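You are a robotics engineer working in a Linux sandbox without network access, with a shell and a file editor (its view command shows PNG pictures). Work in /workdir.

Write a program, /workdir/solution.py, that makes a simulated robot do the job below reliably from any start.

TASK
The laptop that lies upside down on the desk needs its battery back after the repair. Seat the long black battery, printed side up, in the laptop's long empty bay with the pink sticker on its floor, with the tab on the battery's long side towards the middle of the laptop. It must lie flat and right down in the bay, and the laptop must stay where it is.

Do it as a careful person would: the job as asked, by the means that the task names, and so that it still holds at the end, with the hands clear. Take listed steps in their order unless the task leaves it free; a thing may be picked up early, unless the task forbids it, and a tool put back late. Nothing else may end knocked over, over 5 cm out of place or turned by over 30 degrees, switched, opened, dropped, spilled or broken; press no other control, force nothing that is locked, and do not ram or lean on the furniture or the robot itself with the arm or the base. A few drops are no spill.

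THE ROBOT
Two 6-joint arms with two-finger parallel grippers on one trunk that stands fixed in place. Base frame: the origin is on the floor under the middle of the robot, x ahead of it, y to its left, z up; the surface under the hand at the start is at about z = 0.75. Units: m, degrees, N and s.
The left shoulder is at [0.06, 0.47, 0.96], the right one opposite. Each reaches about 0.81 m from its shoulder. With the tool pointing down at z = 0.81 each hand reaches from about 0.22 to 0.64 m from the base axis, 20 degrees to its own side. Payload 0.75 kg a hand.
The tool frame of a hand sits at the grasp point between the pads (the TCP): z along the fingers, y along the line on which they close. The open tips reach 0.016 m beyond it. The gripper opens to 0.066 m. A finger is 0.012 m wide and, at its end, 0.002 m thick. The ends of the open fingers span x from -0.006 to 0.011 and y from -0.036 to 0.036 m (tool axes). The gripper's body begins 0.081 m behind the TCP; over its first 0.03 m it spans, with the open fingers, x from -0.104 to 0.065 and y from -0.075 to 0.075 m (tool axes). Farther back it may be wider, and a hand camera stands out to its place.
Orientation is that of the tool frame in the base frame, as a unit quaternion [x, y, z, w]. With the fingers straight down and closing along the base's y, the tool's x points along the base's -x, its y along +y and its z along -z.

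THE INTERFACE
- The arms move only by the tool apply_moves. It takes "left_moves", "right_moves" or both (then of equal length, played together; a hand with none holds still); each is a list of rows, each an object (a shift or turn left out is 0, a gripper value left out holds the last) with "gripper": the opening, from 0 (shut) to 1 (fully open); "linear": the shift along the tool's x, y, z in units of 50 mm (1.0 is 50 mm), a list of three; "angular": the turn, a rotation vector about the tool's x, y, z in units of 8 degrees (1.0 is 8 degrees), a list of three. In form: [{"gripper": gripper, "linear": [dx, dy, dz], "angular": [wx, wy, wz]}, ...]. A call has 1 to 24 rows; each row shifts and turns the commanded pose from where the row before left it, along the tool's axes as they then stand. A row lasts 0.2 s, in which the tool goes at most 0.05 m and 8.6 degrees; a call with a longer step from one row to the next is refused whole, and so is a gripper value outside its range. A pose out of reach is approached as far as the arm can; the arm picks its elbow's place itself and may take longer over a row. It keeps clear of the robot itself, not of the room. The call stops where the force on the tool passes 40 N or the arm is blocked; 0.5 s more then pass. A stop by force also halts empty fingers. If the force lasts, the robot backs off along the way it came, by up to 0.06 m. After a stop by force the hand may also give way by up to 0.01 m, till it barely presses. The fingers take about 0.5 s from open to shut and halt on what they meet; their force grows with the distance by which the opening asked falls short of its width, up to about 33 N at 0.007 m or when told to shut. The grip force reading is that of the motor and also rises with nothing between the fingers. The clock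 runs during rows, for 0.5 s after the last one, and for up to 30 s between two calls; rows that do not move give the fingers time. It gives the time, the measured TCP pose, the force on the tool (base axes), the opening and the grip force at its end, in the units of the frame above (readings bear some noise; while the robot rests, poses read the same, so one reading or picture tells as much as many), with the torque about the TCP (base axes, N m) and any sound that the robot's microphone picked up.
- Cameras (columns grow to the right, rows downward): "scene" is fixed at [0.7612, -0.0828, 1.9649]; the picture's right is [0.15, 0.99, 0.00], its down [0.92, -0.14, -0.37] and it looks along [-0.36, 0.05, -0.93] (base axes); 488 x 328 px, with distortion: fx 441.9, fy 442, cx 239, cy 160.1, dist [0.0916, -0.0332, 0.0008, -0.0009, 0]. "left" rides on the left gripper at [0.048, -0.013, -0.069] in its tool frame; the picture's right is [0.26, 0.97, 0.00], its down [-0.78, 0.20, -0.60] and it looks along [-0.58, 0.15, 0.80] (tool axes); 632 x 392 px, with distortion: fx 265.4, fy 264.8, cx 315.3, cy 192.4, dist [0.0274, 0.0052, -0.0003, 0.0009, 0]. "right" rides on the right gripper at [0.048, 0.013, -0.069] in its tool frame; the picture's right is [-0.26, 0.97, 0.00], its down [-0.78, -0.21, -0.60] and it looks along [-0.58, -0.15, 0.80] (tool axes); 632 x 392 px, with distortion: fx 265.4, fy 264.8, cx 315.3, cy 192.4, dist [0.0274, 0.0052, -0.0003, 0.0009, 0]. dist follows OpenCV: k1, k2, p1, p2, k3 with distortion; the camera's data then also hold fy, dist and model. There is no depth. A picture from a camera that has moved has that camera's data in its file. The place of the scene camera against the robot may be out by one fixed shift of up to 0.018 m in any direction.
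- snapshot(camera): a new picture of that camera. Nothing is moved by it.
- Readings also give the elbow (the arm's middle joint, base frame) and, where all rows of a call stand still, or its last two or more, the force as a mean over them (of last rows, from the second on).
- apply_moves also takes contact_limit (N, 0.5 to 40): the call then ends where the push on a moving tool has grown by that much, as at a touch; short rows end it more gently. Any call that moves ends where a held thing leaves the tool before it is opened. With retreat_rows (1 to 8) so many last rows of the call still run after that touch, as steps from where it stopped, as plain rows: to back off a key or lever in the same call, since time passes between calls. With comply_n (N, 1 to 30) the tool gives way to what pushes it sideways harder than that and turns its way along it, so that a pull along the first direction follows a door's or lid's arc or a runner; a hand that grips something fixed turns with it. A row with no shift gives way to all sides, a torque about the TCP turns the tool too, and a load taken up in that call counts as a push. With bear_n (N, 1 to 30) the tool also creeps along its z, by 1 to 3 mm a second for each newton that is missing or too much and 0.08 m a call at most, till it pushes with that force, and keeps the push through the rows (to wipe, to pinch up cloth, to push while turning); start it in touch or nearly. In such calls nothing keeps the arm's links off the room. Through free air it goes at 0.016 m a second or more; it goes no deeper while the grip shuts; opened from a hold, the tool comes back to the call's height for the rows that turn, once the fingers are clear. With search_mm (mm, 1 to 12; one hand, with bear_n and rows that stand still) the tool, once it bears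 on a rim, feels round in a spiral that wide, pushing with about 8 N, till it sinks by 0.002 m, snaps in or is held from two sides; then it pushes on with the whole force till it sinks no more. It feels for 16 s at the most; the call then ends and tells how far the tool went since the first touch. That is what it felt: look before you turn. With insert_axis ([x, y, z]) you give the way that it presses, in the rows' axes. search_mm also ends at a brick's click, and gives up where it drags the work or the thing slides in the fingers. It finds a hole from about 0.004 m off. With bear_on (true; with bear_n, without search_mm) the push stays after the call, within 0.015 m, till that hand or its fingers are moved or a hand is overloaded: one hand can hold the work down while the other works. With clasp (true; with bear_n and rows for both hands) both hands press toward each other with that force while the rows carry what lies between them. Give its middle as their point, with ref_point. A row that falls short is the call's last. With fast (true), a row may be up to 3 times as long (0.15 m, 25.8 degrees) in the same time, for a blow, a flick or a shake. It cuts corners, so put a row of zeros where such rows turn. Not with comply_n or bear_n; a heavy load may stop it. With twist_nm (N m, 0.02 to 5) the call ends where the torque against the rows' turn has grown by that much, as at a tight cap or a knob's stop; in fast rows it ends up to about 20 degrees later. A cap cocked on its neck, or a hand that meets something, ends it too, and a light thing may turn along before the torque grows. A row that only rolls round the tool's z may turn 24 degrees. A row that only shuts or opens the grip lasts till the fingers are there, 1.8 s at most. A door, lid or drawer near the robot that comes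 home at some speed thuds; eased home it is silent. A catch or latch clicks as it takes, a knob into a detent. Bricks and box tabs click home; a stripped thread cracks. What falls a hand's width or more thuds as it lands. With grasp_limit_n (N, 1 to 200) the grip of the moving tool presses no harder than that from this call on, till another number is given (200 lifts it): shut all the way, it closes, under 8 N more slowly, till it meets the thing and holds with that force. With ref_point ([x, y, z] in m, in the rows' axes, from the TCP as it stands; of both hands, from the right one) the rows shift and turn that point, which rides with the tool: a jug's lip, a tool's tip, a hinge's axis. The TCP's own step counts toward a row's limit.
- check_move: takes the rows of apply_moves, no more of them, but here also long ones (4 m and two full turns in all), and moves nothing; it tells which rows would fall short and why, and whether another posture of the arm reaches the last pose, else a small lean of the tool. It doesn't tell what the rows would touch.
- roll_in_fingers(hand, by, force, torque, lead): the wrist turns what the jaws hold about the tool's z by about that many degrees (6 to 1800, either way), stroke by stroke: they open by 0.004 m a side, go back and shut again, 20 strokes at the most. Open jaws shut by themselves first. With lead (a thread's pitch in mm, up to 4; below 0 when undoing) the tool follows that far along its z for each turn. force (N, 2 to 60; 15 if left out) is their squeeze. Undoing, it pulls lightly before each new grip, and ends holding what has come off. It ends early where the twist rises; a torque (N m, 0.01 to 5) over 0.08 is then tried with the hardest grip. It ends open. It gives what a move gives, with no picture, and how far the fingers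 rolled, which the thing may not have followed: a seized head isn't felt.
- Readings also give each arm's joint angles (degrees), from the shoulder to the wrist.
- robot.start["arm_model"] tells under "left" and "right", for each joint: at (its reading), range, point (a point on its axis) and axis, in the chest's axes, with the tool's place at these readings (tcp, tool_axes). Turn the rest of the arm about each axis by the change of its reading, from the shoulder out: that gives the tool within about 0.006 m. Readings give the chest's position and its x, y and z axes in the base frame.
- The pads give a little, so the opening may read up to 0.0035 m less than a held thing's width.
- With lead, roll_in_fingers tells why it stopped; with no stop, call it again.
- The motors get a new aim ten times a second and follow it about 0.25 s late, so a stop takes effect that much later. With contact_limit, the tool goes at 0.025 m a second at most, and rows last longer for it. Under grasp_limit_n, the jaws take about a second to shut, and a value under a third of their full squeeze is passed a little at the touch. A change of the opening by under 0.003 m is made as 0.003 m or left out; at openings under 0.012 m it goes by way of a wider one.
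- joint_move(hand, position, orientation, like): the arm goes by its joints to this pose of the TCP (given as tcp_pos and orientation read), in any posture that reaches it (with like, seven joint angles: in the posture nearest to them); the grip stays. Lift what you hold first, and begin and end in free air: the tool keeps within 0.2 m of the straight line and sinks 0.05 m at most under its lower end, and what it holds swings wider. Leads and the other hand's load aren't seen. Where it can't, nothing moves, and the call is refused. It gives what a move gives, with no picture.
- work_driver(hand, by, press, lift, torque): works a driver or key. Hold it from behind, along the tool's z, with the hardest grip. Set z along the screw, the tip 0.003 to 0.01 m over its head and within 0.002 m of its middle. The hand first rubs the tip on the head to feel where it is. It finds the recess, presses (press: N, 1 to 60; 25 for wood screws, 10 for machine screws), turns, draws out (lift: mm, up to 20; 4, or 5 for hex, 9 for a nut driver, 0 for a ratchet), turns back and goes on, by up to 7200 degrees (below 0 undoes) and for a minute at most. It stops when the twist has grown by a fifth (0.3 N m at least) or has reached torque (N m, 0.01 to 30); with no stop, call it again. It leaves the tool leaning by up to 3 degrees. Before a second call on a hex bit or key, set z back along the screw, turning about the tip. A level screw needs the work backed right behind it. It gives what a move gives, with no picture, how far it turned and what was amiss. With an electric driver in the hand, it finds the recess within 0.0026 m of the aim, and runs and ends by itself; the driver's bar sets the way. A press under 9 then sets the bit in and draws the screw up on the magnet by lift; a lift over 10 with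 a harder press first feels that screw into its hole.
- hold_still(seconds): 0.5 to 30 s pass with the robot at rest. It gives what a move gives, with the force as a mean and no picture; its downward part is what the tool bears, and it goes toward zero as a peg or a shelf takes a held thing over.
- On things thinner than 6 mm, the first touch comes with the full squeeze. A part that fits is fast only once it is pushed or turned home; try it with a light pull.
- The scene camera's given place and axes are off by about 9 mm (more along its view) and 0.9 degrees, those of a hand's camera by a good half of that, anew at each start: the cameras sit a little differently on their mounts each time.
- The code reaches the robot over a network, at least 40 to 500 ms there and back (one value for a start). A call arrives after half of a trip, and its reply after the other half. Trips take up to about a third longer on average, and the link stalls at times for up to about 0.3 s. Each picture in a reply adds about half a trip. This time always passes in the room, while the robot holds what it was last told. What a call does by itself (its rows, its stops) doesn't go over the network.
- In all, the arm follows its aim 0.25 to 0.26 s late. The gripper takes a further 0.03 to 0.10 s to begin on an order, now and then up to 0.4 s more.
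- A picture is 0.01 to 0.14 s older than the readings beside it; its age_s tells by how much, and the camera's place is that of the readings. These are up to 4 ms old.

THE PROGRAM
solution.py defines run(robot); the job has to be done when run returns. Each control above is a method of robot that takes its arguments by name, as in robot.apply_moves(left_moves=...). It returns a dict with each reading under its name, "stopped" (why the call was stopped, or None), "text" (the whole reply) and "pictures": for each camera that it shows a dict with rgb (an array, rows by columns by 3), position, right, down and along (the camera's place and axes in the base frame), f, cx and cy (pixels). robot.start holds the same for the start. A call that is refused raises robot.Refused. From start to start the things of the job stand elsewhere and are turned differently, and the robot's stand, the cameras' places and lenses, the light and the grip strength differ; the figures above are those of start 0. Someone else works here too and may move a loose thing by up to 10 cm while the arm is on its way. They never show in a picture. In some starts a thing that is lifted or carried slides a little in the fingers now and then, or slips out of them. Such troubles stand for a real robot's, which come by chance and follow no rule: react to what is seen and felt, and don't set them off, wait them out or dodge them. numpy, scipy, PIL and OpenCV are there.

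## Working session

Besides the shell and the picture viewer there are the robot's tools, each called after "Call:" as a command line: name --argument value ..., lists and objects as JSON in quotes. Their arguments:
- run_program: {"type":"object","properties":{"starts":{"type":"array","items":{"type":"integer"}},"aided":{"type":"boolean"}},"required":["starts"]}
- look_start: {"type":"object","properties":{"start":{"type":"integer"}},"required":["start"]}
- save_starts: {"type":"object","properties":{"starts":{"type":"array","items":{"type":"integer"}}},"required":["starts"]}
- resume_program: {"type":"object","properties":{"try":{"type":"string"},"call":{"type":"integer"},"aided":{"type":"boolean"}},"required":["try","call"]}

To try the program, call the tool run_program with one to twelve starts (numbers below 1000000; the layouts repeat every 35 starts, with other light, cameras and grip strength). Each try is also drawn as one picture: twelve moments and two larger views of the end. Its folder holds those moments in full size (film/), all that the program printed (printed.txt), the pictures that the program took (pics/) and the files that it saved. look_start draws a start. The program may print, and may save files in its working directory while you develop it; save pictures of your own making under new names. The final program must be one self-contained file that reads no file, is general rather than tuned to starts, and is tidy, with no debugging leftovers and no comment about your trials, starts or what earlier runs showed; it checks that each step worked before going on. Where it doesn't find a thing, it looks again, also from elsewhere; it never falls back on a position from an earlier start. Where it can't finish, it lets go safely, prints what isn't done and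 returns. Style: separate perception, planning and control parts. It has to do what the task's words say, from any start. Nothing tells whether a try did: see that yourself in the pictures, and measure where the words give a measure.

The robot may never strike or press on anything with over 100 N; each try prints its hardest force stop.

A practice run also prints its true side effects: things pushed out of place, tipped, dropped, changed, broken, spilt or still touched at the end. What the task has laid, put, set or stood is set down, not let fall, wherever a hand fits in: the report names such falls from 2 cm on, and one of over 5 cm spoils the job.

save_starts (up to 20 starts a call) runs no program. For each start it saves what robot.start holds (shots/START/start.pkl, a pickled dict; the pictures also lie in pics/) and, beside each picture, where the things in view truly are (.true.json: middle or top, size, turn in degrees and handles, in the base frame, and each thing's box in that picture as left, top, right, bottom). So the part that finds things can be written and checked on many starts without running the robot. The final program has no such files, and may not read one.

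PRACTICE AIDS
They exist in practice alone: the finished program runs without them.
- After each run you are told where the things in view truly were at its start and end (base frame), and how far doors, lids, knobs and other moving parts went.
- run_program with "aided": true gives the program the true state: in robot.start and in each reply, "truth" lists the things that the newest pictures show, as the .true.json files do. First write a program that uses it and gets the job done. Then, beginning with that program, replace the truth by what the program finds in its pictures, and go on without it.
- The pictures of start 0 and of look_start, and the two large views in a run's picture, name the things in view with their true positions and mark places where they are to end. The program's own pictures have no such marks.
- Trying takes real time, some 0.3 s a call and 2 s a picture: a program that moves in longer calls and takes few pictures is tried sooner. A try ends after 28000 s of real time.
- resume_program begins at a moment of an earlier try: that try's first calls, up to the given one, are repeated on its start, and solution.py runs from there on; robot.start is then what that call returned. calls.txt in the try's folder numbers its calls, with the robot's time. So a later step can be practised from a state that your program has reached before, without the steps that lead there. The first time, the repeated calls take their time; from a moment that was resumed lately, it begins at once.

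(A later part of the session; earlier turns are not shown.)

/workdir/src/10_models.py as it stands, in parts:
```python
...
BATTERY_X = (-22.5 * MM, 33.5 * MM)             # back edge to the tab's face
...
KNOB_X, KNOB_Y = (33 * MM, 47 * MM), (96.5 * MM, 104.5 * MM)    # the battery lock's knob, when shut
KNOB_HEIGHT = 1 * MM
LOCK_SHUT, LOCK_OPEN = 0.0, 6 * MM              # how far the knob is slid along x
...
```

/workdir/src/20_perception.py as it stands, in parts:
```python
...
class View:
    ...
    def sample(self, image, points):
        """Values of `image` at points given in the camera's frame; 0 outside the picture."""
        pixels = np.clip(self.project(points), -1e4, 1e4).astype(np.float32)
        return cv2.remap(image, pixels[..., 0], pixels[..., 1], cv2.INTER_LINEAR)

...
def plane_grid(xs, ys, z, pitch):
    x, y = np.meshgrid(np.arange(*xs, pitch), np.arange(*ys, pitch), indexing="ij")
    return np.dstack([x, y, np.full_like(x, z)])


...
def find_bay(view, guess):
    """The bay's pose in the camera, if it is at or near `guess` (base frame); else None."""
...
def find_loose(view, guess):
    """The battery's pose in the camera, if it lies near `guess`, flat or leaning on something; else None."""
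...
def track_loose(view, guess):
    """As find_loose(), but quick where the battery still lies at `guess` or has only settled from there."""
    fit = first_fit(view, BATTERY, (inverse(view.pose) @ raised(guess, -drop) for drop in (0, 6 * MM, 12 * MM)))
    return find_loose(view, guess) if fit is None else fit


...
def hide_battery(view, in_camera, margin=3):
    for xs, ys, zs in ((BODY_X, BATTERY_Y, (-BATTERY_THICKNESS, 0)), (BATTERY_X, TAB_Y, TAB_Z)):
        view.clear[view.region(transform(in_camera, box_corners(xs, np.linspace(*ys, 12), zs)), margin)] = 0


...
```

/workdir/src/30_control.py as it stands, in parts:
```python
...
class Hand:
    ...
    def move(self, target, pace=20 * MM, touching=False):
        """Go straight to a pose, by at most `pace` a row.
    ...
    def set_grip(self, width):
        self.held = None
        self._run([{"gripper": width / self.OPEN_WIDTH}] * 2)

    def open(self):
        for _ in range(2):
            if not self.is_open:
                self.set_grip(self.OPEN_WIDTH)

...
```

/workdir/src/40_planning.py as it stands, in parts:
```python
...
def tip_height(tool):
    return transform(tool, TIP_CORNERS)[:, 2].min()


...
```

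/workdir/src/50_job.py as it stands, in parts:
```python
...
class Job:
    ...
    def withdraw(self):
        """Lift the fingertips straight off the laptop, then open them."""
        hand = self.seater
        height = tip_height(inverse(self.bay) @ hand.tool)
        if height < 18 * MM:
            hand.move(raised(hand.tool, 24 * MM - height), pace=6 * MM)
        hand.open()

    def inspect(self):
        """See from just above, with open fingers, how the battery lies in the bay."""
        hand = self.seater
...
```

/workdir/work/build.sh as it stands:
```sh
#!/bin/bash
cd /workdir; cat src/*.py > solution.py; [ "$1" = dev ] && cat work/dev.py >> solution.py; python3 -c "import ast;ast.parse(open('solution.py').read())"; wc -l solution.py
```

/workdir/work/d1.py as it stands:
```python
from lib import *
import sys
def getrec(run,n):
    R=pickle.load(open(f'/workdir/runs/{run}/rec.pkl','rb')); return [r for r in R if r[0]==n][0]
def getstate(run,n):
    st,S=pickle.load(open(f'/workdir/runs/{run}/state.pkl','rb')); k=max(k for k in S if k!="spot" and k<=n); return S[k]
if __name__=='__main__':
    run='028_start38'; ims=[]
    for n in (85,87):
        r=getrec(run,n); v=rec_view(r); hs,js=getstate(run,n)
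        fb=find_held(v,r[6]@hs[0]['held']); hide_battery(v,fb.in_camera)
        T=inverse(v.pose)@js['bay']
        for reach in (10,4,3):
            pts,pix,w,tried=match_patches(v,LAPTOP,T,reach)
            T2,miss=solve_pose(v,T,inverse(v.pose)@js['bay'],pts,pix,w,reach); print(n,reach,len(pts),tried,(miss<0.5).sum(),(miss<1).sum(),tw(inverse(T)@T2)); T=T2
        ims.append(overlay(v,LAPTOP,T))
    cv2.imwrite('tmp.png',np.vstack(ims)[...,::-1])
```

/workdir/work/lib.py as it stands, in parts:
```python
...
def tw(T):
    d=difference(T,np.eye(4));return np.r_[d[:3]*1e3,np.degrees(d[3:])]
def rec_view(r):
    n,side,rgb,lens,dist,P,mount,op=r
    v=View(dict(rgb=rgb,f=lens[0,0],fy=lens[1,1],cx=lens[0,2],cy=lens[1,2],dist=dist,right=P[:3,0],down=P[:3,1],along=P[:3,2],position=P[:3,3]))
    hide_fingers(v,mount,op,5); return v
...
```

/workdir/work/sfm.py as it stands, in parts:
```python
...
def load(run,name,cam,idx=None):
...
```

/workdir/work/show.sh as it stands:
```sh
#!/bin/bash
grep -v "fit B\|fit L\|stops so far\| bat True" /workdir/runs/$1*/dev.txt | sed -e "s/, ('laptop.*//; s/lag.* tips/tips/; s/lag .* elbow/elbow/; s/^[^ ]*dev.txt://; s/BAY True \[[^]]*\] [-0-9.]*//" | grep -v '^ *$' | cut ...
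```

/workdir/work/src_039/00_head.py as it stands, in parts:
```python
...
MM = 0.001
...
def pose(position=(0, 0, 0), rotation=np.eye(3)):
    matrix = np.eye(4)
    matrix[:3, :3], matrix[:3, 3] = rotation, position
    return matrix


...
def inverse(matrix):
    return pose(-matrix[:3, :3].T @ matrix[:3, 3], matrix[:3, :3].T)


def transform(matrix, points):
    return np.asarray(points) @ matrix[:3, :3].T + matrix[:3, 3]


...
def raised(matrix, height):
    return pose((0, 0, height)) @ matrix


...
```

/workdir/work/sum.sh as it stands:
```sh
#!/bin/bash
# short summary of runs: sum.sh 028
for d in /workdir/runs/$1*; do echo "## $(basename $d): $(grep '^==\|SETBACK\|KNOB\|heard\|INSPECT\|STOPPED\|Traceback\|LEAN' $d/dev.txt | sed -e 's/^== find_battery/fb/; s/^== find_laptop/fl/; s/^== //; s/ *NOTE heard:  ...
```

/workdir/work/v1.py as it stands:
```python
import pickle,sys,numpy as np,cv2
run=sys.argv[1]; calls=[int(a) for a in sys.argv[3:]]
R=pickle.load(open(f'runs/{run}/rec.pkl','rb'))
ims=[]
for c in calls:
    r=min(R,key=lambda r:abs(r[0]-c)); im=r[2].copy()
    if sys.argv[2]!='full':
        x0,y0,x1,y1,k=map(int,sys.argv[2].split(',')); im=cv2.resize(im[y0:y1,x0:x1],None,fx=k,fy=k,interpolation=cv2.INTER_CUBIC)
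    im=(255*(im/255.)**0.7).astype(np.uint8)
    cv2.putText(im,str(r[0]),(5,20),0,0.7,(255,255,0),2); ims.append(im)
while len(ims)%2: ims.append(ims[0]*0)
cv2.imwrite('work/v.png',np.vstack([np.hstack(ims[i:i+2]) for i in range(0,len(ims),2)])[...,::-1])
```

Call:
resume_program --try "runs/039_start149" --call 95

```text
start 149: the program ran to its end; ended at 167 s after 7 calls; force stops 0; side effects: battery latch was changed; picture: runs/042_start149/film.png
truly, at the start (base frame, m): laptop battery middle [0.482, -0.15, 0.759], turned -75.0 degrees; battery bay top [0.38, 0.127, 0.766], turned -90.0 degrees; memory clip on the battery side middle [0.43, 0.17, 0.777], slid to 0.0 (shut 0.0, open 0.004); battery lock slider middle [0.411, 0.225, 0.777], slid to 0.0 (shut 0.0, open 0.006); blue memory module middle [0.465, 0.159, 0.775], turned -90.0 degrees; laptop middle [0.47, 0.167, 0.771], turned -90.0 degrees; laptop lid middle [0.47, 0.167, 0.754], turned to -0.0 degrees (shut 0.0, open 130.0); white antenna wire middle [0.524, 0.162, 0.782]; black antenna wire middle [0.528, 0.165, 0.782]; cross head screwdriver middle [0.473, -0.35, 0.758], turned -90.0 degrees; usb charger middle [0.654, -0.238, 0.764], turned 124.0 degrees; white usb plug middle [0.692, -0.213, 0.764], turned 124.0 degrees; brown notebook cover middle [0.586, -0.436, 0.765], turned to -0.0 degrees (shut 0.0, open 180.0); brown notebook middle [0.586, -0.435, 0.761], turned -78.0 degrees
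truly, at the end (base frame, m): laptop battery middle [0.38, 0.132, 0.775], turned -92.0 degrees; battery bay top [0.374, 0.132, 0.766], turned -91.0 degrees; memory clip on the battery side middle [0.425, 0.174, 0.777], slid to 0.0 (shut 0.0, open 0.004); blue memory module middle [0.46, 0.162, 0.775], turned -91.0 degrees; laptop lid middle [0.465, 0.17, 0.754], turned to -0.0 degrees (shut 0.0, open 130.0); laptop middle [0.465, 0.17, 0.771], turned -91.0 degrees; memory clip on the disk side middle [0.495, 0.172, 0.777], slid to 0.0 (shut 0.0, open 0.004); white antenna wire middle [0.519, 0.164, 0.782]; black antenna wire middle [0.523, 0.166, 0.782]; cross head screwdriver middle [0.473, -0.35, 0.758], turned -90.0 degrees; crumpled tissue middle [0.717, 0.064, 0.76]; brown notebook cover middle [0.586, -0.436, 0.765], turned to -0.0 degrees (shut 0.0, open 180.0); brown notebook middle [0.586, -0.435, 0.761], turned -78.0 degrees; green notebook cover middle [0.639, -0.486, 0.757], turned to -0.0 degrees (shut 0.0, open 180.0); green notebook middle [0.639, -0.485, 0.753], turned -94.0 degrees; green memory module middle [0.807, 0.098, 0.752], turned -45.0 degrees
truly, parts that move: memory clip on the battery side slides from 0 (shut) to 4 (open) mm: 0 at the start, 0 to 0 on the way, 0 at the end; battery lock slider slides from 0 (shut) to 6 (open) mm: 0 at the start, 0 to 0 on the way, 0 at the end; laptop lid turns from 0 (shut) to 130 (open) degrees: -0 at the start, -0 to -0 on the way, -0 at the end; brown notebook cover turns from 0 (shut) to 180 (open) degrees: -0 at the start, -0 to -0 on the way, -0 at the end; green notebook cover turns from 0 (shut) to 180 (open) degrees: -0 at the start, -0 to -0 on the way, -0 at the end; memory clip on the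 disk side slides from 0 (shut) to 4 (open) mm: 0 at the start, 0 to 0 on the way, 0 at the end
```

```bash
cd /workdir; grep "SEE\|#" runs/042*/dev.txt | sed 's/lag.* tips/tips/; s/array//g' | cut -c1-230; python3 work/v1.py 042_start149 300,60,500,260,3 96 98; cd work; python3 - <<'E'
from d1 import *
import time
r=getrec('041_start148',92); v=rec_view(r); hs,js=getstate('041_start148',91)
t=time.time(); f=track_loose(v,js['battery']); print(time.time()-t, None if f is None else tw(inverse(js['bay'])@v.pose@f))
t=time.time(); f=find_loose(v,raised(js['battery'],0.003)@pose((0.01,0.01,0))); print(time.time()-t, None if f is None else tw(inverse(js['bay'])@v.pose@f))
E
```

```text
SEE stuck bat [ 0.1 -0.7  8.5 -0.7  8.1 -0.3] tips [([31.5, -0.7, -1.4]), ([-33.1,  -0.7,  12.2])] 0.066 [-1.0, 0.6, -24.5] bay [377.9 128.  782.1   0.    0.3  -6.8]
 #97 grip 55 0.055 0.1
SEE 55 bat [ 0.4 -0.2  3.6 -0.  -0.  -0.3] tips [([35.6, -4.9, 17.6]), ([-18.5,  -5.9,  27.6])] 0.055 [-3.0, 2.5, -9.1] bay [375.2 130.2 781.2  -0.4   0.3  -7.2]
 #99 grip 66 0.066 0.0
SEE 66 bat [ 0.4 -0.2  3.7 -0.1 -0.  -0.3] tips [([41.7, -5.4, 18. ]), ([-23.2,  -6.7,  29.9])] 0.066 [4.1, -3.9, -8.1] bay [375.2 130.3 781.2  -0.4   0.2  -7.2]
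 #101 l to [386.3 119.5 836.2] miss [ 2.5 -1.4  6.1 -0.5 -0.6  0.3] F [-2.7, 1.6, -8.6] tips [ 5.8 -2.2 45.3] elbow 77
SEE up bat [ 0.4 -0.3  3.3  0.  -0.1 -0.2] tips [([44.4, -7.7, 39.5]), ([-20.6,  -9.1,  50.8])] 0.066 [-2.7, 1.6, -8.6] bay [375.3 130.5 781.7  -0.3   0.4  -7. ]
0.6646368503570557 [-2.    2.11  7.47 -0.23  9.21 -0.17]
6.085176229476929 None
```

View /workdir/work/v.png

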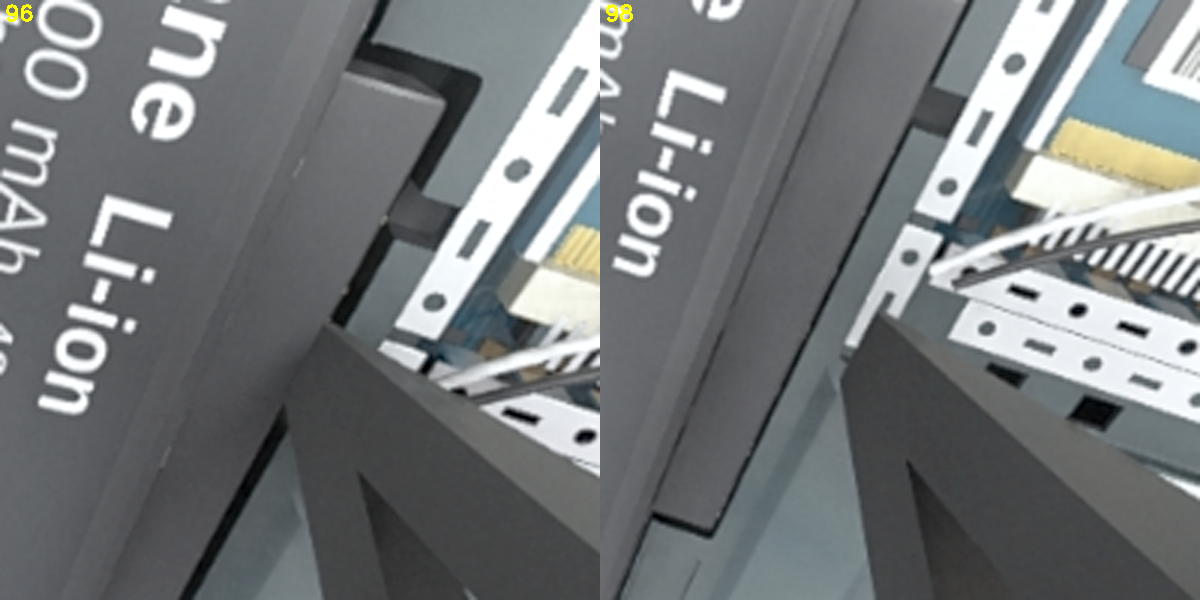

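```bash
cd /workdir; python3 - <<'E'
p='src/50_job.py'; s=open(p).read()
a='''        """Lift the fingertips straight off the laptop, then open them."""
        hand = self.seater
        height = tip_height(inverse(self.bay) @ hand.tool)
        if height < 18 * MM:
            hand.move(raised(hand.tool, 24 * MM - height), pace=6 * MM)
        hand.open()
'''
b='''        """Lift the fingertips straight off the laptop, then open them."""
        hand = self.seater
        height = tip_height(inverse(self.bay) @ hand.tool)
        if height < 18 * MM:
            hand.move(raised(hand.tool, 24 * MM - height), pace=6 * MM)
            if hand.is_open and tip_height(inverse(self.bay) @ hand.tool) < 10 * MM:
                hand.set_grip(np.ptp(BATTERY_X) - MM)       # frees a fingertip that has jammed in the tab's notch
        hand.open()
'''
assert a in s; open(p,'w').write(s.replace(a,b))
E
work/build.sh dev
```

```text
1758 solution.py
```

Call:
run_program --starts '[156,157,158,159,160,161,162,163,164,165]'

```text
start 156: the program ran to its end; ended at 246 s after 164 calls; force stops 1, the hardest at 40 N; side effects: none; picture: runs/043_start156/film.png
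truly, at the start (base frame, m): laptop battery middle [0.401, -0.174, 0.759], turned -107.0 degrees; battery bay top [0.43, 0.127, 0.766], turned -90.0 degrees; memory clip on the battery side middle [0.48, 0.17, 0.777], slid to 0.0 (shut 0.0, open 0.004); battery lock slider middle [0.461, 0.225, 0.777], slid to 0.0 (shut 0.0, open 0.006); blue memory module middle [0.515, 0.159, 0.775], turned -90.0 degrees; laptop middle [0.52, 0.167, 0.771], turned -90.0 degrees; laptop lid middle [0.52, 0.167, 0.754], turned to -0.0 degrees (shut 0.0, open 130.0); white antenna wire middle [0.574, 0.162, 0.782]; black antenna wire middle [0.578, 0.165, 0.782]; cross head screwdriver middle [0.523, -0.35, 0.758], turned -90.0 degrees; brown notebook cover middle [0.636, -0.436, 0.765], turned to -0.0 degrees (shut 0.0, open 180.0); brown notebook middle [0.636, -0.435, 0.761], turned -78.0 degrees; usb charger middle [0.704, -0.238, 0.764], turned 124.0 degrees; white usb plug middle [0.742, -0.213, 0.764], turned 124.0 degrees
truly, at the end (base frame, m): laptop battery middle [0.436, 0.127, 0.775], turned -90.0 degrees; battery bay top [0.43, 0.127, 0.766], turned -90.0 degrees; battery lock slider middle [0.461, 0.225, 0.777], slid to 0.0 (shut 0.0, open 0.006); cross head screwdriver middle [0.523, -0.35, 0.758], turned -90.0 degrees; memory clip on the battery side middle [0.48, 0.17, 0.777], slid to 0.0 (shut 0.0, open 0.004); laptop middle [0.52, 0.167, 0.771], turned -90.0 degrees; brown notebook cover middle [0.636, -0.436, 0.765], turned to -0.0 degrees (shut 0.0, open 180.0); brown notebook middle [0.636, -0.435, 0.761], turned -78.0 degrees; blue memory module middle [0.515, 0.159, 0.775], turned -90.0 degrees; laptop lid middle [0.52, 0.167, 0.754], turned to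 -0.0 degrees (shut 0.0, open 130.0); white antenna wire middle [0.574, 0.162, 0.782]; black antenna wire middle [0.579, 0.165, 0.782]; green notebook cover middle [0.689, -0.486, 0.757], turned to -0.0 degrees (shut 0.0, open 180.0); green notebook middle [0.689, -0.485, 0.753], turned -94.0 degrees
truly, parts that move: memory clip on the battery side slides from 0 (shut) to 4 (open) mm: 0 at the start, 0 to 0 on the way, 0 at the end; battery lock slider slides from 0 (shut) to 6 (open) mm: 0 at the start, 0 to 6 on the way, 0 at the end; laptop lid turns from 0 (shut) to 130 (open) degrees: -0 at the start, -0 to -0 on the way, -0 at the end; brown notebook cover turns from 0 (shut) to 180 (open) degrees: -0 at the start, -0 to -0 on the way, -0 at the end; green notebook cover turns from 0 (shut) to 180 (open) degrees: -0 at the start, -0 to -0 on the way, -0 at the end; memory clip on the disk side slides from 0 (shut) to 4 (open) mm: 0 at the start, 0 to 0 on the way, 0 at the end
Setback: the battery slipped out of the fingers.
Setback: the battery slipped out of the fingers.
The battery is seated and its lock is shut again.

start 157: the program ran to its end; ended at 249 s after 161 calls; force stops 0; side effects: none; picture: runs/043_start157/film.png
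truly, at the start (base frame, m): laptop battery middle [0.372, -0.111, 0.759], turned -35.0 degrees; battery bay top [0.43, 0.128, 0.766], turned -90.0 degrees; memory clip on the battery side middle [0.48, 0.17, 0.777], slid to 0.0 (shut 0.0, open 0.004); battery lock slider middle [0.461, 0.225, 0.777], slid to 0.0 (shut 0.0, open 0.006); cross head screwdriver middle [0.524, -0.35, 0.758], turned -90.0 degrees; blue memory module middle [0.515, 0.16, 0.775], turned -90.0 degrees; laptop middle [0.52, 0.168, 0.771], turned -90.0 degrees; laptop lid middle [0.52, 0.167, 0.754], turned to -0.0 degrees (shut 0.0, open 130.0); white antenna wire middle [0.574, 0.162, 0.782]; black antenna wire middle [0.578, 0.165, 0.782]; usb charger middle [0.704, -0.238, 0.764], turned 124.0 degrees
truly, at the end (base frame, m): laptop battery middle [0.436, 0.127, 0.775], turned -90.0 degrees; battery bay top [0.43, 0.127, 0.766], turned -90.0 degrees; battery lock slider middle [0.461, 0.225, 0.777], slid to 0.0 (shut 0.0, open 0.006); cross head screwdriver middle [0.524, -0.35, 0.758], turned -90.0 degrees; memory clip on the battery side middle [0.48, 0.17, 0.777], slid to 0.0 (shut 0.0, open 0.004); laptop middle [0.52, 0.167, 0.771], turned -90.0 degrees; brown notebook cover middle [0.636, -0.435, 0.765], turned to -0.0 degrees (shut 0.0, open 180.0); brown notebook middle [0.636, -0.435, 0.761], turned -78.0 degrees; blue memory module middle [0.515, 0.159, 0.775], turned -90.0 degrees; laptop lid middle [0.52, 0.167, 0.754], turned to -0.0 degrees (shut 0.0, open 130.0); white antenna wire middle [0.574, 0.162, 0.782]; black antenna wire middle [0.578, 0.165, 0.782]; green notebook cover middle [0.689, -0.485, 0.757], turned to -0.0 degrees (shut 0.0, open 180.0); green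 notebook middle [0.689, -0.485, 0.753], turned -94.0 degrees
truly, parts that move: memory clip on the battery side slides from 0 (shut) to 4 (open) mm: 0 at the start, 0 to 0 on the way, 0 at the end; battery lock slider slides from 0 (shut) to 6 (open) mm: 0 at the start, 0 to 6 on the way, 0 at the end; laptop lid turns from 0 (shut) to 130 (open) degrees: -0 at the start, -0 to -0 on the way, -0 at the end; brown notebook cover turns from 0 (shut) to 180 (open) degrees: -0 at the start, -0 to -0 on the way, -0 at the end; green notebook cover turns from 0 (shut) to 180 (open) degrees: -0 at the start, -0 to -0 on the way, -0 at the end; memory clip on the disk side slides from 0 (shut) to 4 (open) mm: 0 at the start, 0 to 0 on the way, 0 at the end
Setback: the battery has been moved.
The battery is seated and its lock is shut again.

start 158: the program ran to its end; ended at 150 s after 108 calls; force stops 0; side effects: battery latch was changed; picture: runs/043_start158/film.png
truly, at the start (base frame, m): laptop battery middle [0.291, -0.058, 0.759], turned 42.0 degrees; battery bay top [0.38, 0.177, 0.766], turned -90.0 degrees; case screw middle [0.356, 0.06, 0.777], turned -90.0 degrees; memory clip on the battery side middle [0.43, 0.22, 0.777], slid to 0.0 (shut 0.0, open 0.004); battery lock slider middle [0.411, 0.275, 0.777], slid to 0.0 (shut 0.0, open 0.006); blue memory module middle [0.465, 0.209, 0.775], turned -90.0 degrees; laptop middle [0.47, 0.217, 0.771], turned -90.0 degrees; cross head screwdriver middle [0.473, -0.3, 0.758], turned -90.0 degrees; laptop lid middle [0.47, 0.217, 0.754], turned to -0.0 degrees (shut 0.0, open 130.0); white antenna wire middle [0.524, 0.212, 0.782]; black antenna wire middle [0.528, 0.215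, 0.782]; usb charger middle [0.654, -0.188, 0.764], turned 124.0 degrees; white usb plug middle [0.692, -0.163, 0.764], turned 124.0 degrees; brown notebook cover middle [0.586, -0.386, 0.765], turned to -0.0 degrees (shut 0.0, open 180.0); brown notebook middle [0.586, -0.385, 0.761], turned -78.0 degrees
truly, at the end (base frame, m): laptop battery middle [0.386, 0.177, 0.775], turned -90.0 degrees; battery bay top [0.38, 0.177, 0.766], turned -90.0 degrees; battery lock slider middle [0.417, 0.275, 0.777], slid to 0.006 (shut 0.0, open 0.006); memory clip on the battery side middle [0.43, 0.22, 0.777], slid to 0.0 (shut 0.0, open 0.004); cross head screwdriver middle [0.473, -0.3, 0.758], turned -90.0 degrees; laptop middle [0.47, 0.217, 0.771], turned -90.0 degrees; blue memory module middle [0.465, 0.209, 0.775], turned -90.0 degrees; memory clip on the disk side middle [0.5, 0.22, 0.777], slid to 0.0 (shut 0.0, open 0.004); brown notebook cover middle [0.586, -0.386, 0.765], turned to -0.0 degrees (shut 0.0, open 180.0); laptop lid middle [0.47, 0.217, 0.754], turned to -0.0 degrees (shut 0.0, open 130.0); brown notebook middle [0.586, -0.385, 0.761], turned -78.0 degrees; white antenna wire middle [0.524, 0.212, 0.782]; black antenna wire middle [0.528, 0.215, 0.782]; green notebook cover middle [0.639, -0.436, 0.757], turned to -0.0 degrees (shut 0.0, open 180.0); green notebook middle [0.639, -0.435, 0.753], turned -94.0 degrees
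truly, parts that move: memory clip on the battery side slides from 0 (shut) to 4 (open) mm: 0 at the start, 0 to 0 on the way, 0 at the end; battery lock slider slides from 0 (shut) to 6 (open) mm: 0 at the start, 0 to 6 on the way, 6 at the end; laptop lid turns from 0 (shut) to 130 (open) degrees: -0 at the start, -0 to -0 on the way, -0 at the end; brown notebook cover turns from 0 (shut) to 180 (open) degrees: -0 at the start, -0 to -0 on the way, -0 at the end; green notebook cover turns from 0 (shut) to 180 (open) degrees: -0 at the start, -0 to -0 on the way, -0 at the end; memory clip on the disk side slides from 0 (shut) to 4 (open) mm: 0 at the start, 0 to 0 on the way, 0 at the end
Setback: the lock's knob isn't seen.
Setback: the lock's knob isn't seen.
Setback: the lock's knob isn't seen.
Not done: the battery lock isn't seen to be shut (the lock's knob isn't seen).

start 159: the program ran to its end; ended at 266 s after 142 calls; force stops 0; side effects: none; picture: runs/043_start159/film.png
truly, at the start (base frame, m): laptop battery middle [0.361, -0.252, 0.759], turned 127.0 degrees; battery bay top [0.43, 0.078, 0.766], turned -90.0 degrees; memory clip on the battery side middle [0.48, 0.12, 0.777], slid to 0.0 (shut 0.0, open 0.004); battery lock slider middle [0.461, 0.175, 0.777], slid to 0.0 (shut 0.0, open 0.006); blue memory module middle [0.515, 0.11, 0.775], turned -90.0 degrees; laptop middle [0.52, 0.118, 0.771], turned -90.0 degrees; laptop lid middle [0.52, 0.117, 0.754], turned to -0.0 degrees (shut 0.0, open 130.0); white antenna wire middle [0.574, 0.112, 0.782]; black antenna wire middle [0.578, 0.115, 0.782]; cross head screwdriver middle [0.524, -0.4, 0.758], turned -90.0 degrees
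truly, at the end (base frame, m): laptop battery middle [0.435, 0.077, 0.775], turned -90.0 degrees; battery bay top [0.43, 0.077, 0.766], turned -90.0 degrees; cross head screwdriver middle [0.524, -0.4, 0.758], turned -90.0 degrees; battery lock slider middle [0.461, 0.175, 0.777], slid to 0.0 (shut 0.0, open 0.006); brown notebook cover middle [0.636, -0.485, 0.765], turned to -0.0 degrees (shut 0.0, open 180.0); brown notebook middle [0.636, -0.485, 0.761], turned -78.0 degrees; memory clip on the battery side middle [0.48, 0.12, 0.777], slid to 0.0 (shut 0.0, open 0.004); laptop middle [0.52, 0.117, 0.771], turned -90.0 degrees; blue memory module middle [0.515, 0.109, 0.775], turned -90.0 degrees; laptop lid middle [0.52, 0.117, 0.754], turned to -0.0 degrees (shut 0.0, open 130.0); green notebook cover middle [0.689, -0.535, 0.757], turned to -0.0 degrees (shut 0.0, open 180.0); green notebook middle [0.689, -0.535, 0.753], turned -94.0 degrees
truly, parts that move: memory clip on the battery side slides from 0 (shut) to 4 (open) mm: 0 at the start, 0 to 0 on the way, 0 at the end; battery lock slider slides from 0 (shut) to 6 (open) mm: 0 at the start, 0 to 6 on the way, 0 at the end; laptop lid turns from 0 (shut) to 130 (open) degrees: -0 at the start, -0 to -0 on the way, -0 at the end; brown notebook cover turns from 0 (shut) to 180 (open) degrees: -0 at the start, -0 to -0 on the way, -0 at the end; green notebook cover turns from 0 (shut) to 180 (open) degrees: -0 at the start, -0 to -0 on the way, -0 at the end; memory clip on the disk side slides from 0 (shut) to 4 (open) mm: 0 at the start, 0 to 0 on the way, 0 at the end
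Setback: the battery went out of sight.
The battery is seated and its lock is shut again.

start 160: the program ran to its end; ended at 174 s after 106 calls; force stops 0; side effects: none; picture: runs/043_start160/film.png
truly, at the start (base frame, m): laptop battery middle [0.574, -0.207, 0.759], turned -165.0 degrees; battery bay top [0.48, 0.078, 0.766], turned -90.0 degrees; battery lock slider middle [0.511, 0.175, 0.777], slid to 0.0 (shut 0.0, open 0.006); memory clip on the battery side middle [0.53, 0.12, 0.777], slid to 0.0 (shut 0.0, open 0.004); blue memory module middle [0.565, 0.11, 0.775], turned -90.0 degrees; laptop middle [0.57, 0.118, 0.771], turned -90.0 degrees; laptop lid middle [0.57, 0.117, 0.754], turned to -0.0 degrees (shut 0.0, open 130.0); white antenna wire middle [0.624, 0.112, 0.782]; black antenna wire middle [0.628, 0.115, 0.782]; cross head screwdriver middle [0.574, -0.4, 0.758], turned -90.0 degrees
truly, at the end (base frame, m): laptop battery middle [0.485, 0.077, 0.775], turned -90.0 degrees; battery bay top [0.48, 0.077, 0.766], turned -90.0 degrees; cross head screwdriver middle [0.574, -0.4, 0.758], turned -90.0 degrees; battery lock slider middle [0.511, 0.175, 0.777], slid to -0.0 (shut 0.0, open 0.006); memory clip on the battery side middle [0.53, 0.12, 0.777], slid to 0.0 (shut 0.0, open 0.004); brown notebook cover middle [0.686, -0.485, 0.765], turned to -0.0 degrees (shut 0.0, open 180.0); brown notebook middle [0.686, -0.485, 0.761], turned -78.0 degrees; laptop middle [0.57, 0.117, 0.771], turned -90.0 degrees
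truly, parts that move: battery lock slider slides from 0 (shut) to 6 (open) mm: 0 at the start, 0 to 6 on the way, -0 at the end; memory clip on the battery side slides from 0 (shut) to 4 (open) mm: 0 at the start, 0 to 0 on the way, 0 at the end; laptop lid turns from 0 (shut) to 130 (open) degrees: -0 at the start, -0 to -0 on the way, -0 at the end; brown notebook cover turns from 0 (shut) to 180 (open) degrees: -0 at the start, -0 to -0 on the way, -0 at the end; memory clip on the disk side slides from 0 (shut) to 4 (open) mm: 0 at the start, 0 to 0 on the way, 0 at the end; green notebook cover turns from 0 (shut) to 180 (open) degrees: -0 at the start, -0 to -0 on the way, -0 at the end
The battery is seated and its lock is shut again.

start 161: the program ran to its end; ended at 210 s after 126 calls; force stops 0; side effects: none; picture: runs/043_start161/film.png
truly, at the start (base frame, m): laptop battery middle [0.412, -0.127, 0.759], turned 167.0 degrees; battery bay top [0.48, 0.077, 0.766], turned -90.0 degrees; battery lock slider middle [0.511, 0.175, 0.777], slid to 0.0 (shut 0.0, open 0.006); blue memory module middle [0.565, 0.109, 0.775], turned -90.0 degrees; laptop middle [0.57, 0.117, 0.771], turned -90.0 degrees; laptop lid middle [0.57, 0.117, 0.754], turned to -0.0 degrees (shut 0.0, open 130.0)
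truly, at the end (base frame, m): laptop battery middle [0.486, 0.077, 0.775], turned -90.0 degrees; battery bay top [0.48, 0.077, 0.766], turned -90.0 degrees; cross head screwdriver middle [0.573, -0.4, 0.758], turned -90.0 degrees; battery lock slider middle [0.511, 0.175, 0.777], slid to 0.0 (shut 0.0, open 0.006); memory clip on the battery side middle [0.53, 0.12, 0.777], slid to 0.0 (shut 0.0, open 0.004); brown notebook cover middle [0.686, -0.486, 0.765], turned to -0.0 degrees (shut 0.0, open 180.0); brown notebook middle [0.686, -0.485, 0.761], turned -78.0 degrees; laptop middle [0.57, 0.117, 0.771], turned -90.0 degrees
truly, parts that move: battery lock slider slides from 0 (shut) to 6 (open) mm: 0 at the start, 0 to 6 on the way, 0 at the end; laptop lid turns from 0 (shut) to 130 (open) degrees: -0 at the start, -0 to -0 on the way, -0 at the end; brown notebook cover turns from 0 (shut) to 180 (open) degrees: -0 at the start, -0 to -0 on the way, -0 at the end; memory clip on the battery side slides from 0 (shut) to 4 (open) mm: 0 at the start, 0 to 0 on the way, 0 at the end; memory clip on the disk side slides from 0 (shut) to 4 (open) mm: 0 at the start, 0 to 0 on the way, 0 at the end
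The battery is seated and its lock is shut again.

start 162: the program ran to its end; ended at 200 s after 149 calls; force stops 0; side effects: none; picture: runs/043_start162/film.png
truly, at the start (base frame, m): laptop battery middle [0.379, -0.142, 0.759], turned 1.0 degrees; battery bay top [0.43, 0.127, 0.766], turned -90.0 degrees; memory clip on the battery side middle [0.48, 0.17, 0.777], slid to 0.0 (shut 0.0, open 0.004); battery lock slider middle [0.461, 0.225, 0.777], slid to 0.0 (shut 0.0, open 0.006); blue memory module middle [0.515, 0.159, 0.775], turned -90.0 degrees; case screw middle [0.406, 0.01, 0.777], turned -90.0 degrees; laptop middle [0.52, 0.167, 0.771], turned -90.0 degrees; memory clip on the disk side middle [0.55, 0.17, 0.777], slid to 0.0 (shut 0.0, open 0.004); laptop lid middle [0.52, 0.167, 0.754], turned to -0.0 degrees (shut 0.0, open 130.0); white antenna wire middle [0.574, 0.162, 0.782]; black antenna wire middle [0.578, 0.165, 0.782]; cross head screwdriver middle [0.523, -0.35, 0.758], turned -90.0 degrees; crumpled tissue middle [0.767, 0.064, 0.76]
truly, at the end (base frame, m): laptop battery middle [0.435, 0.127, 0.775], turned -90.0 degrees; battery bay top [0.43, 0.127, 0.766], turned -90.0 degrees; battery lock slider middle [0.461, 0.225, 0.777], slid to 0.0 (shut 0.0, open 0.006); cross head screwdriver middle [0.523, -0.35, 0.758], turned -90.0 degrees; memory clip on the battery side middle [0.48, 0.17, 0.777], slid to 0.0 (shut 0.0, open 0.004); laptop middle [0.52, 0.167, 0.771], turned -90.0 degrees; brown notebook cover middle [0.636, -0.436, 0.765], turned to -0.0 degrees (shut 0.0, open 180.0); brown notebook middle [0.636, -0.435, 0.761], turned -78.0 degrees; blue memory module middle [0.515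, 0.159, 0.775], turned -90.0 degrees; laptop lid middle [0.52, 0.167, 0.754], turned to -0.0 degrees (shut 0.0, open 130.0); white antenna wire middle [0.574, 0.162, 0.782]; black antenna wire middle [0.578, 0.165, 0.782]; green notebook cover middle [0.689, -0.486, 0.757], turned to -0.0 degrees (shut 0.0, open 180.0); green notebook middle [0.689, -0.485, 0.753], turned -94.0 degrees
truly, parts that move: memory clip on the battery side slides from 0 (shut) to 4 (open) mm: 0 at the start, 0 to 0 on the way, 0 at the end; battery lock slider slides from 0 (shut) to 6 (open) mm: 0 at the start, 0 to 6 on the way, 0 at the end; memory clip on the disk side slides from 0 (shut) to 4 (open) mm: 0 at the start, 0 to 0 on the way, 0 at the end; laptop lid turns from 0 (shut) to 130 (open) degrees: -0 at the start, -0 to -0 on the way, -0 at the end; brown notebook cover turns from 0 (shut) to 180 (open) degrees: -0 at the start, -0 to -0 on the way, -0 at the end; green notebook cover turns from 0 (shut) to 180 (open) degrees: -0 at the start, -0 to -0 on the way, -0 at the end
The battery is seated and its lock is shut again.

start 163: the program ran to its end; ended at 227 s after 140 calls; force stops 0; side effects: none; picture: runs/043_start163/film.png
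truly, at the start (base frame, m): laptop battery middle [0.372, -0.159, 0.759], turned 79.0 degrees; battery bay top [0.43, 0.178, 0.766], turned -90.0 degrees; memory clip on the battery side middle [0.48, 0.22, 0.777], slid to 0.0 (shut 0.0, open 0.004); battery lock slider middle [0.461, 0.275, 0.777], slid to 0.0 (shut 0.0, open 0.006); blue memory module middle [0.515, 0.21, 0.775], turned -90.0 degrees; laptop middle [0.52, 0.218, 0.771], turned -90.0 degrees; laptop lid middle [0.52, 0.217, 0.754], turned to -0.0 degrees (shut 0.0, open 130.0); white antenna wire middle [0.574, 0.212, 0.782]; black antenna wire middle [0.578, 0.215, 0.782]; cross head screwdriver middle [0.524, -0.3, 0.758], turned -90.0 degrees
truly, at the end (base frame, m): laptop battery middle [0.436, 0.177, 0.775], turned -90.0 degrees; battery bay top [0.43, 0.177, 0.766], turned -90.0 degrees; battery lock slider middle [0.461, 0.275, 0.777], slid to 0.0 (shut 0.0, open 0.006); memory clip on the battery side middle [0.48, 0.22, 0.777], slid to 0.0 (shut 0.0, open 0.004); laptop middle [0.52, 0.217, 0.771], turned -90.0 degrees; cross head screwdriver middle [0.524, -0.3, 0.758], turned -90.0 degrees; blue memory module middle [0.515, 0.209, 0.775], turned -90.0 degrees; laptop lid middle [0.52, 0.217, 0.754], turned to -0.0 degrees (shut 0.0, open 130.0); brown notebook cover middle [0.636, -0.385, 0.765], turned to -0.0 degrees (shut 0.0, open 180.0); white antenna wire middle [0.575, 0.212, 0.782]; brown notebook middle [0.636, -0.385, 0.761], turned -78.0 degrees; black antenna wire middle [0.579, 0.215, 0.782]; green notebook cover middle [0.689, -0.435, 0.757], turned to -0.0 degrees (shut 0.0, open 180.0); green notebook middle [0.689, -0.435, 0.753], turned -94.0 degrees
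truly, parts that move: memory clip on the battery side slides from 0 (shut) to 4 (open) mm: 0 at the start, 0 to 0 on the way, 0 at the end; battery lock slider slides from 0 (shut) to 6 (open) mm: 0 at the start, 0 to 6 on the way, 0 at the end; laptop lid turns from 0 (shut) to 130 (open) degrees: -0 at the start, -0 to -0 on the way, -0 at the end; brown notebook cover turns from 0 (shut) to 180 (open) degrees: -0 at the start, -0 to -0 on the way, -0 at the end; green notebook cover turns from 0 (shut) to 180 (open) degrees: -0 at the start, -0 to -0 on the way, -0 at the end; memory clip on the disk side slides from 0 (shut) to 4 (open) mm: 0 at the start, 0 to 0 on the way, 0 at the end
Setback: the battery went out of sight.
The battery is seated and its lock is shut again.

start 164: the program ran to its end; ended at 226 s after 119 calls; force stops 0; side effects: none; picture: runs/043_start164/film.png
truly, at the start (base frame, m): laptop battery middle [0.416, -0.277, 0.759], turned 24.0 degrees; battery bay top [0.43, 0.077, 0.766], turned -90.0 degrees; memory clip on the battery side middle [0.48, 0.12, 0.777], slid to 0.0 (shut 0.0, open 0.004); battery lock slider middle [0.461, 0.175, 0.777], slid to 0.0 (shut 0.0, open 0.006); blue memory module middle [0.515, 0.109, 0.775], turned -90.0 degrees; laptop middle [0.52, 0.117, 0.771], turned -90.0 degrees; laptop lid middle [0.52, 0.117, 0.754], turned to -0.0 degrees (shut 0.0, open 130.0); cross head screwdriver middle [0.523, -0.4, 0.758], turned -90.0 degrees; white antenna wire middle [0.574, 0.112, 0.782]; black antenna wire middle [0.578, 0.115, 0.782]; brown notebook cover middle [0.636, -0.486, 0.765], turned to -0.0 degrees (shut 0.0, open 180.0); brown notebook middle [0.636, -0.485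, 0.761], turned -78.0 degrees; usb charger middle [0.704, -0.288, 0.764], turned 124.0 degrees; white usb plug middle [0.742, -0.263, 0.764], turned 124.0 degrees
truly, at the end (base frame, m): laptop battery middle [0.436, 0.077, 0.775], turned -90.0 degrees; battery bay top [0.43, 0.077, 0.766], turned -90.0 degrees; cross head screwdriver middle [0.523, -0.4, 0.758], turned -90.0 degrees; battery lock slider middle [0.461, 0.175, 0.777], slid to -0.0 (shut 0.0, open 0.006); brown notebook cover middle [0.636, -0.486, 0.765], turned to -0.0 degrees (shut 0.0, open 180.0); brown notebook middle [0.636, -0.485, 0.761], turned -78.0 degrees; memory clip on the battery side middle [0.48, 0.12, 0.777], slid to 0.0 (shut 0.0, open 0.004); laptop middle [0.52, 0.117, 0.771], turned -90.0 degrees; blue memory module middle [0.515, 0.109, 0.775], turned -90.0 degrees; laptop lid middle [0.52, 0.117, 0.754], turned to -0.0 degrees (shut 0.0, open 130.0); green notebook cover middle [0.689, -0.536, 0.757], turned to -0.0 degrees (shut 0.0, open 180.0)
truly, parts that move: memory clip on the battery side slides from 0 (shut) to 4 (open) mm: 0 at the start, 0 to 0 on the way, 0 at the end; battery lock slider slides from 0 (shut) to 6 (open) mm: 0 at the start, 0 to 6 on the way, -0 at the end; laptop lid turns from 0 (shut) to 130 (open) degrees: -0 at the start, -0 to -0 on the way, -0 at the end; brown notebook cover turns from 0 (shut) to 180 (open) degrees: -0 at the start, -0 to -0 on the way, -0 at the end; green notebook cover turns from 0 (shut) to 180 (open) degrees: -0 at the start, -0 to -0 on the way, -0 at the end; memory clip on the disk side slides from 0 (shut) to 4 (open) mm: 0 at the start, 0 to 0 on the way, 0 at the end
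Setback: the battery has been moved.
The battery is seated and its lock is shut again.

start 165: the program ran to its end; ended at 229 s after 125 calls; force stops 0; side effects: none; picture: runs/043_start165/film.png
truly, at the start (base frame, m): laptop battery middle [0.387, -0.14, 0.759], turned 120.0 degrees; battery bay top [0.38, 0.177, 0.766], turned -90.0 degrees; memory clip on the battery side middle [0.43, 0.22, 0.777], slid to 0.0 (shut 0.0, open 0.004); blue memory module middle [0.465, 0.209, 0.775], turned -90.0 degrees; battery lock slider middle [0.411, 0.275, 0.777], slid to 0.0 (shut 0.0, open 0.006); cross head screwdriver middle [0.473, -0.3, 0.758], turned -90.0 degrees; laptop middle [0.47, 0.217, 0.771], turned -90.0 degrees; laptop lid middle [0.47, 0.217, 0.754], turned to -0.0 degrees (shut 0.0, open 130.0); white antenna wire middle [0.524, 0.212, 0.782]; black antenna wire middle [0.528, 0.215, 0.782]; usb charger middle [0.654, -0.188, 0.764], turned 124.0 degrees; white usb plug middle [0.692, -0.163, 0.764], turned 124.0 degrees; brown notebook cover middle [0.586, -0.386, 0.765], turned to -0.0 degrees (shut 0.0, open 180.0); brown notebook middle [0.586, -0.385, 0.761], turned -78.0 degrees; crumpled tissue middle [0.717, 0.114, 0.76]; green notebook cover middle [0.639, -0.436, 0.757], turned to -0.0 degrees (shut 0.0, open 180.0)
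truly, at the end (base frame, m): laptop battery middle [0.386, 0.177, 0.775], turned -90.0 degrees; battery bay top [0.38, 0.177, 0.766], turned -90.0 degrees; battery lock slider middle [0.411, 0.275, 0.777], slid to -0.0 (shut 0.0, open 0.006); memory clip on the battery side middle [0.43, 0.22, 0.777], slid to 0.0 (shut 0.0, open 0.004); laptop middle [0.47, 0.217, 0.771], turned -90.0 degrees; cross head screwdriver middle [0.473, -0.3, 0.758], turned -90.0 degrees; blue memory module middle [0.465, 0.209, 0.775], turned -90.0 degrees; laptop lid middle [0.47, 0.217, 0.754], turned to -0.0 degrees (shut 0.0, open 130.0); brown notebook cover middle [0.586, -0.386, 0.765], turned to -0.0 degrees (shut 0.0, open 180.0); brown notebook middle [0.586, -0.385, 0.761], turned -78.0 degrees; white antenna wire middle [0.524, 0.212, 0.782]; black antenna wire middle [0.529, 0.215, 0.782]; green notebook cover middle [0.639, -0.436, 0.757], turned to -0.0 degrees (shut 0.0, open 180.0); green notebook middle [0.639, -0.435, 0.753], turned -94.0 degrees
truly, parts that move: memory clip on the battery side slides from 0 (shut) to 4 (open) mm: 0 at the start, 0 to 0 on the way, 0 at the end; battery lock slider slides from 0 (shut) to 6 (open) mm: 0 at the start, 0 to 6 on the way, -0 at the end; laptop lid turns from 0 (shut) to 130 (open) degrees: -0 at the start, -0 to -0 on the way, -0 at the end; brown notebook cover turns from 0 (shut) to 180 (open) degrees: -0 at the start, -0 to -0 on the way, -0 at the end; green notebook cover turns from 0 (shut) to 180 (open) degrees: -0 at the start, -0 to -0 on the way, -0 at the end; memory clip on the disk side slides from 0 (shut) to 4 (open) mm: 0 at the start, 0 to 0 on the way, 0 at the end
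Setback: the battery went out of sight.
The battery is seated and its lock is shut again.
```

```bash
cd /workdir; work/sum.sh 043 500 | sed 's/slide_lock K[-0-9.]* ♪click K[0-9.]* fb//; s/| The battery is seated.*//'; tac runs/043_start158/dev.txt | sed '/== slide_lock/q' | tac | sed 's/lag.* tips/tips/; s/lag .* elbow/elbow/' | cut -c1-120 | head -24
```

```text
## 043_start156: fl  LEAN 0 slide_lock K-0.3 ♪click F40 K5.8 fb relay choose_places pick_up SLIP !! the battery slipped out of the fingers recover fb relay pick_up SLIP !! the battery slipped out of the fingers recover fb relay pick_up lay_down fb pick_up hook_in push_home I[-0.9 -1.4 8.4 -0.1 9.3 0.2] push_along I[ 0.4 -1.5 8.3 -0.2 9. -0. ] push_along I[ 1. 1. 3.6 -0.1 0.4 -0. ] press ♪snap I[-0. 0. 4.1 -0.1 0.6 -0.1] slide_lock K6.0 ♪click K-0.3  
## 043_start157: fl  LEAN 0  relay choose_places pick_up lay_down fb pick_up !! the battery has been moved recover fb relay pick_up lay_down fb pick_up hook_in push_home I[-3.4 0.8 8.1 0. 9.5 -0. ] push_along I[ 1.1 -0.8 3. 0.4 0.3 0. ] press ♪snap I[ 0. -0. 3.8 0.1 0.1 -0. ] slide_lock K5.8 ♪click K-0.3  
## 043_start158: fl  LEAN 0  pick_up hook_in push_home I[-2.2 0.6 8.6 -0.4 9.3 0.1] push_along I[ 0.8 -0.4 4.3 -0.2 0.7 -0. ] press ♪snap I[-0. 0. 4. -0.2 -0.1 -0. ] slide_lock !! the lock's knob isn't seen recover slide_lock !! the lock's knob isn't seen recover slide_lock !! the lock's knob isn't seen recover  | Not done: the battery lock isn't seen to be shut (the lock's
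## 043_start159: fl  LEAN 2  relay choose_places pick_up !! the battery went out of sight recover fb relay pick_up lay_down fb pick_up hook_in push_home I[-1.3 0.4 8.7 -0.2 9.1 0.1] push_along I[0.6 0.1 3.8 0.1 0.3 0.2] press ♪snap I[-0.1 -0.1 4.2 -0.1 0.2 0.1] slide_lock K5.8 ♪click K-0.3  
## 043_start160: fl  LEAN 18  relay choose_places pick_up lay_down fb pick_up hook_in push_home I[-0.3 0.6 3.2 0.4 0.1 -0.1] press ♪snap I[ 0.1 -0.1 3.7 -0.3 0.2 -0.2] slide_lock K5.8 ♪click K0.0  
## 043_start161: fl  LEAN 22  relay choose_places pick_up lay_down fb pick_up hook_in push_home I[-3. -0.2 8.5 -0.1 9.3 0.1] push_along I[-0.4 -0.4 8.4 -0. 8.9 0.1] push_along I[ 1.1 -0.4 3.4 -0.3 0.1 0. ] press ♪snap I[-0. -0.2 3.7 -0.1 0.2 -0. ] slide_lock K5.8 ♪click K-0.3  
## 043_start162: fl  LEAN 0  relay choose_places pick_up lay_down fb pick_up hook_in push_home I[-2.9 1. 9.2 -0.1 9.2 0.1] push_along I[ 0.6 -0.1 4.1 0. 0.5 0.2] press ♪snap I[-0.2 -0. 4.7 -0.2 0.6 -0. ] slide_lock K6.0 ♪click K0.0  
## 043_start163: fl  LEAN 0  relay choose_places pick_up !! the battery went out of sight recover fb relay pick_up lay_down fb pick_up hook_in push_home I[-3.3 1.3 8.7 -0.2 9.6 -0.1] push_along I[ 0.7 -0.3 3.9 -0.1 0.8 0. ] press ♪snap I[ 0. -0.1 3.9 0. 0.3 0.1] slide_lock K5.8 ♪click K0.0  
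## 043_start164: fl  LEAN 2  relay choose_places pick_up !! the battery has been moved recover fb relay pick_up lay_down fb pick_up hook_in push_home I[-0.7 0.4 8.2 -0.1 9. -0.1] push_along I[ 0.3 0.1 3.7 -0. 0.6 0.3] press ♪snap I[ 0. -0.1 3.7 0. 0.2 0.3] slide_lock K6.0 ♪click K-0.3  
## 043_start165: fl  LEAN 0  relay choose_places pick_up lay_down fb pick_up !! the battery went out of sight recover fb pick_up hook_in push_home I[-0.4 -0.2 8.4 0.1 9. 0.2] push_along I[ 0.9 -0.1 3.7 -0. 0.4 -0. ] press ♪snap I[-0.1 -0.1 3.9 0.1 0.2 0. ] slide_lock K6.0 ♪click K0.0  
== slide_lock
 #102 l to [420.2 264.7 832.2] miss [ 3.1 -4.8  5.6 -0.5 -0.4 -0.1] F [14.7, -10.4, -5.1] elbow 102
     fit L 54 0.71 [ 0.7 -0.9  0.6 -0.6  0.3 -0.5]
   BAY True [373.2 182.  781. ] -5.9
 #104 l to [414.9 244.5 842.2] miss [-1.1  2.8 -1.4  0.6  0.  -0. ] F [-13.8, 9.9, 0.7] elbow 102
     fit L 59 0.74 [ 0.2 -0.7 -0.3 -0.  -0.4  0. ]
   BAY True [375.  181.2 781. ] -5.9
 #106 l to [430.  227.2 862.2] miss [-2.   1.1 -1.9  0.2  0.2 -0.3] F [-13.2, 10.9, 0.8] elbow 95
     fit L 71 0.86 [ 0.2 -1.1  0.6  0.6  0.1  0.4]
   BAY True [377.4 182.1 781. ] -5.5
!! SETBACK the lock's knob isn't seen
== recover
 #108 l to [330.3 432.4 990. ] miss [ 4.3 -1.3  6.6 -0.8 -1.6  0. ] F [14.3, -2.5, 1.7] elbow 119
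```

```bash
cd /workdir/work; cat > k1.py <<'E'
from d1 import *
def strip_of(view,bay):
    pitch, rim, slack = 0.25 * MM, 4 * MM, 3 * MM
    area = plane_grid(np.add(KNOB_X, (-rim - slack, LOCK_OPEN + rim + slack)), np.add(KNOB_Y, (-rim, rim)),KNOB_HEIGHT, pitch)
    points = transform(inverse(view.pose) @ bay, area)
    redness = np.log(view.rgb.astype(np.float32) + 4) @ np.float32((1, -0.8, -0.2))
    strip = cv2.GaussianBlur(view.sample(redness, points), (0, 0), 0.5 * MM / pitch)
    knob = np.ones([round(np.ptp(span) / pitch) for span in (KNOB_X, KNOB_Y)], np.float32)
    scores = cv2.matchTemplate(strip, np.pad(knob, round(rim / pitch))[:, :strip.shape[1]], cv2.TM_CCOEFF_NORMED)
    return view.sample(view.rgb,points),strip,scores,view.sample(view.clear, points)
if __name__=='__main__':
    rows=[]
    for run,ns in (('043_start158',(103,105,107)),('039_start149',(None,)),('043_start165',(None,))):
        R=pickle.load(open(f'/workdir/runs/{run}/rec.pkl','rb'))
        for n in ns:
            r=R[-1] if n is None else getrec(run,n)
            v=rec_view(r); hs,js=getstate(run,r[0]); hide_battery(v,inverse(v.pose)@js['battery'])
            f=find_bay(v,js['bay']); rgb,strip,sc,cl=strip_of(v,v.pose@f)
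            print(run,r[0],sc.max(),sc[:,0].argmax()*.25-3,cl.mean())
            s=np.clip((strip-np.median(strip))*800+128,0,255).astype(np.uint8)
            g=rgb.astype(float); g=np.clip((g-g.mean())*3+128,0,255).astype(np.uint8)
            rows.append(np.hstack([cv2.resize(x.transpose(1,0,2),None,fx=2,fy=2) for x in (g,np.dstack([s]*3),np.dstack([cl*255]*3))]))
    cv2.imwrite('v.png',np.vstack(rows)[...,::-1])
E
python3 k1.py
```

```text
043_start158 103 0.8326571 6.0 0.8092830882352942
043_start158 105 0.8222943 5.75 0.8872931985294118
043_start158 107 0.2889955 -3.0 0.38097426470588236
039_start149 134 0.29700857 9.0 0.09914981617647059
043_start165 123 0.82041633 0.0 1.0
```

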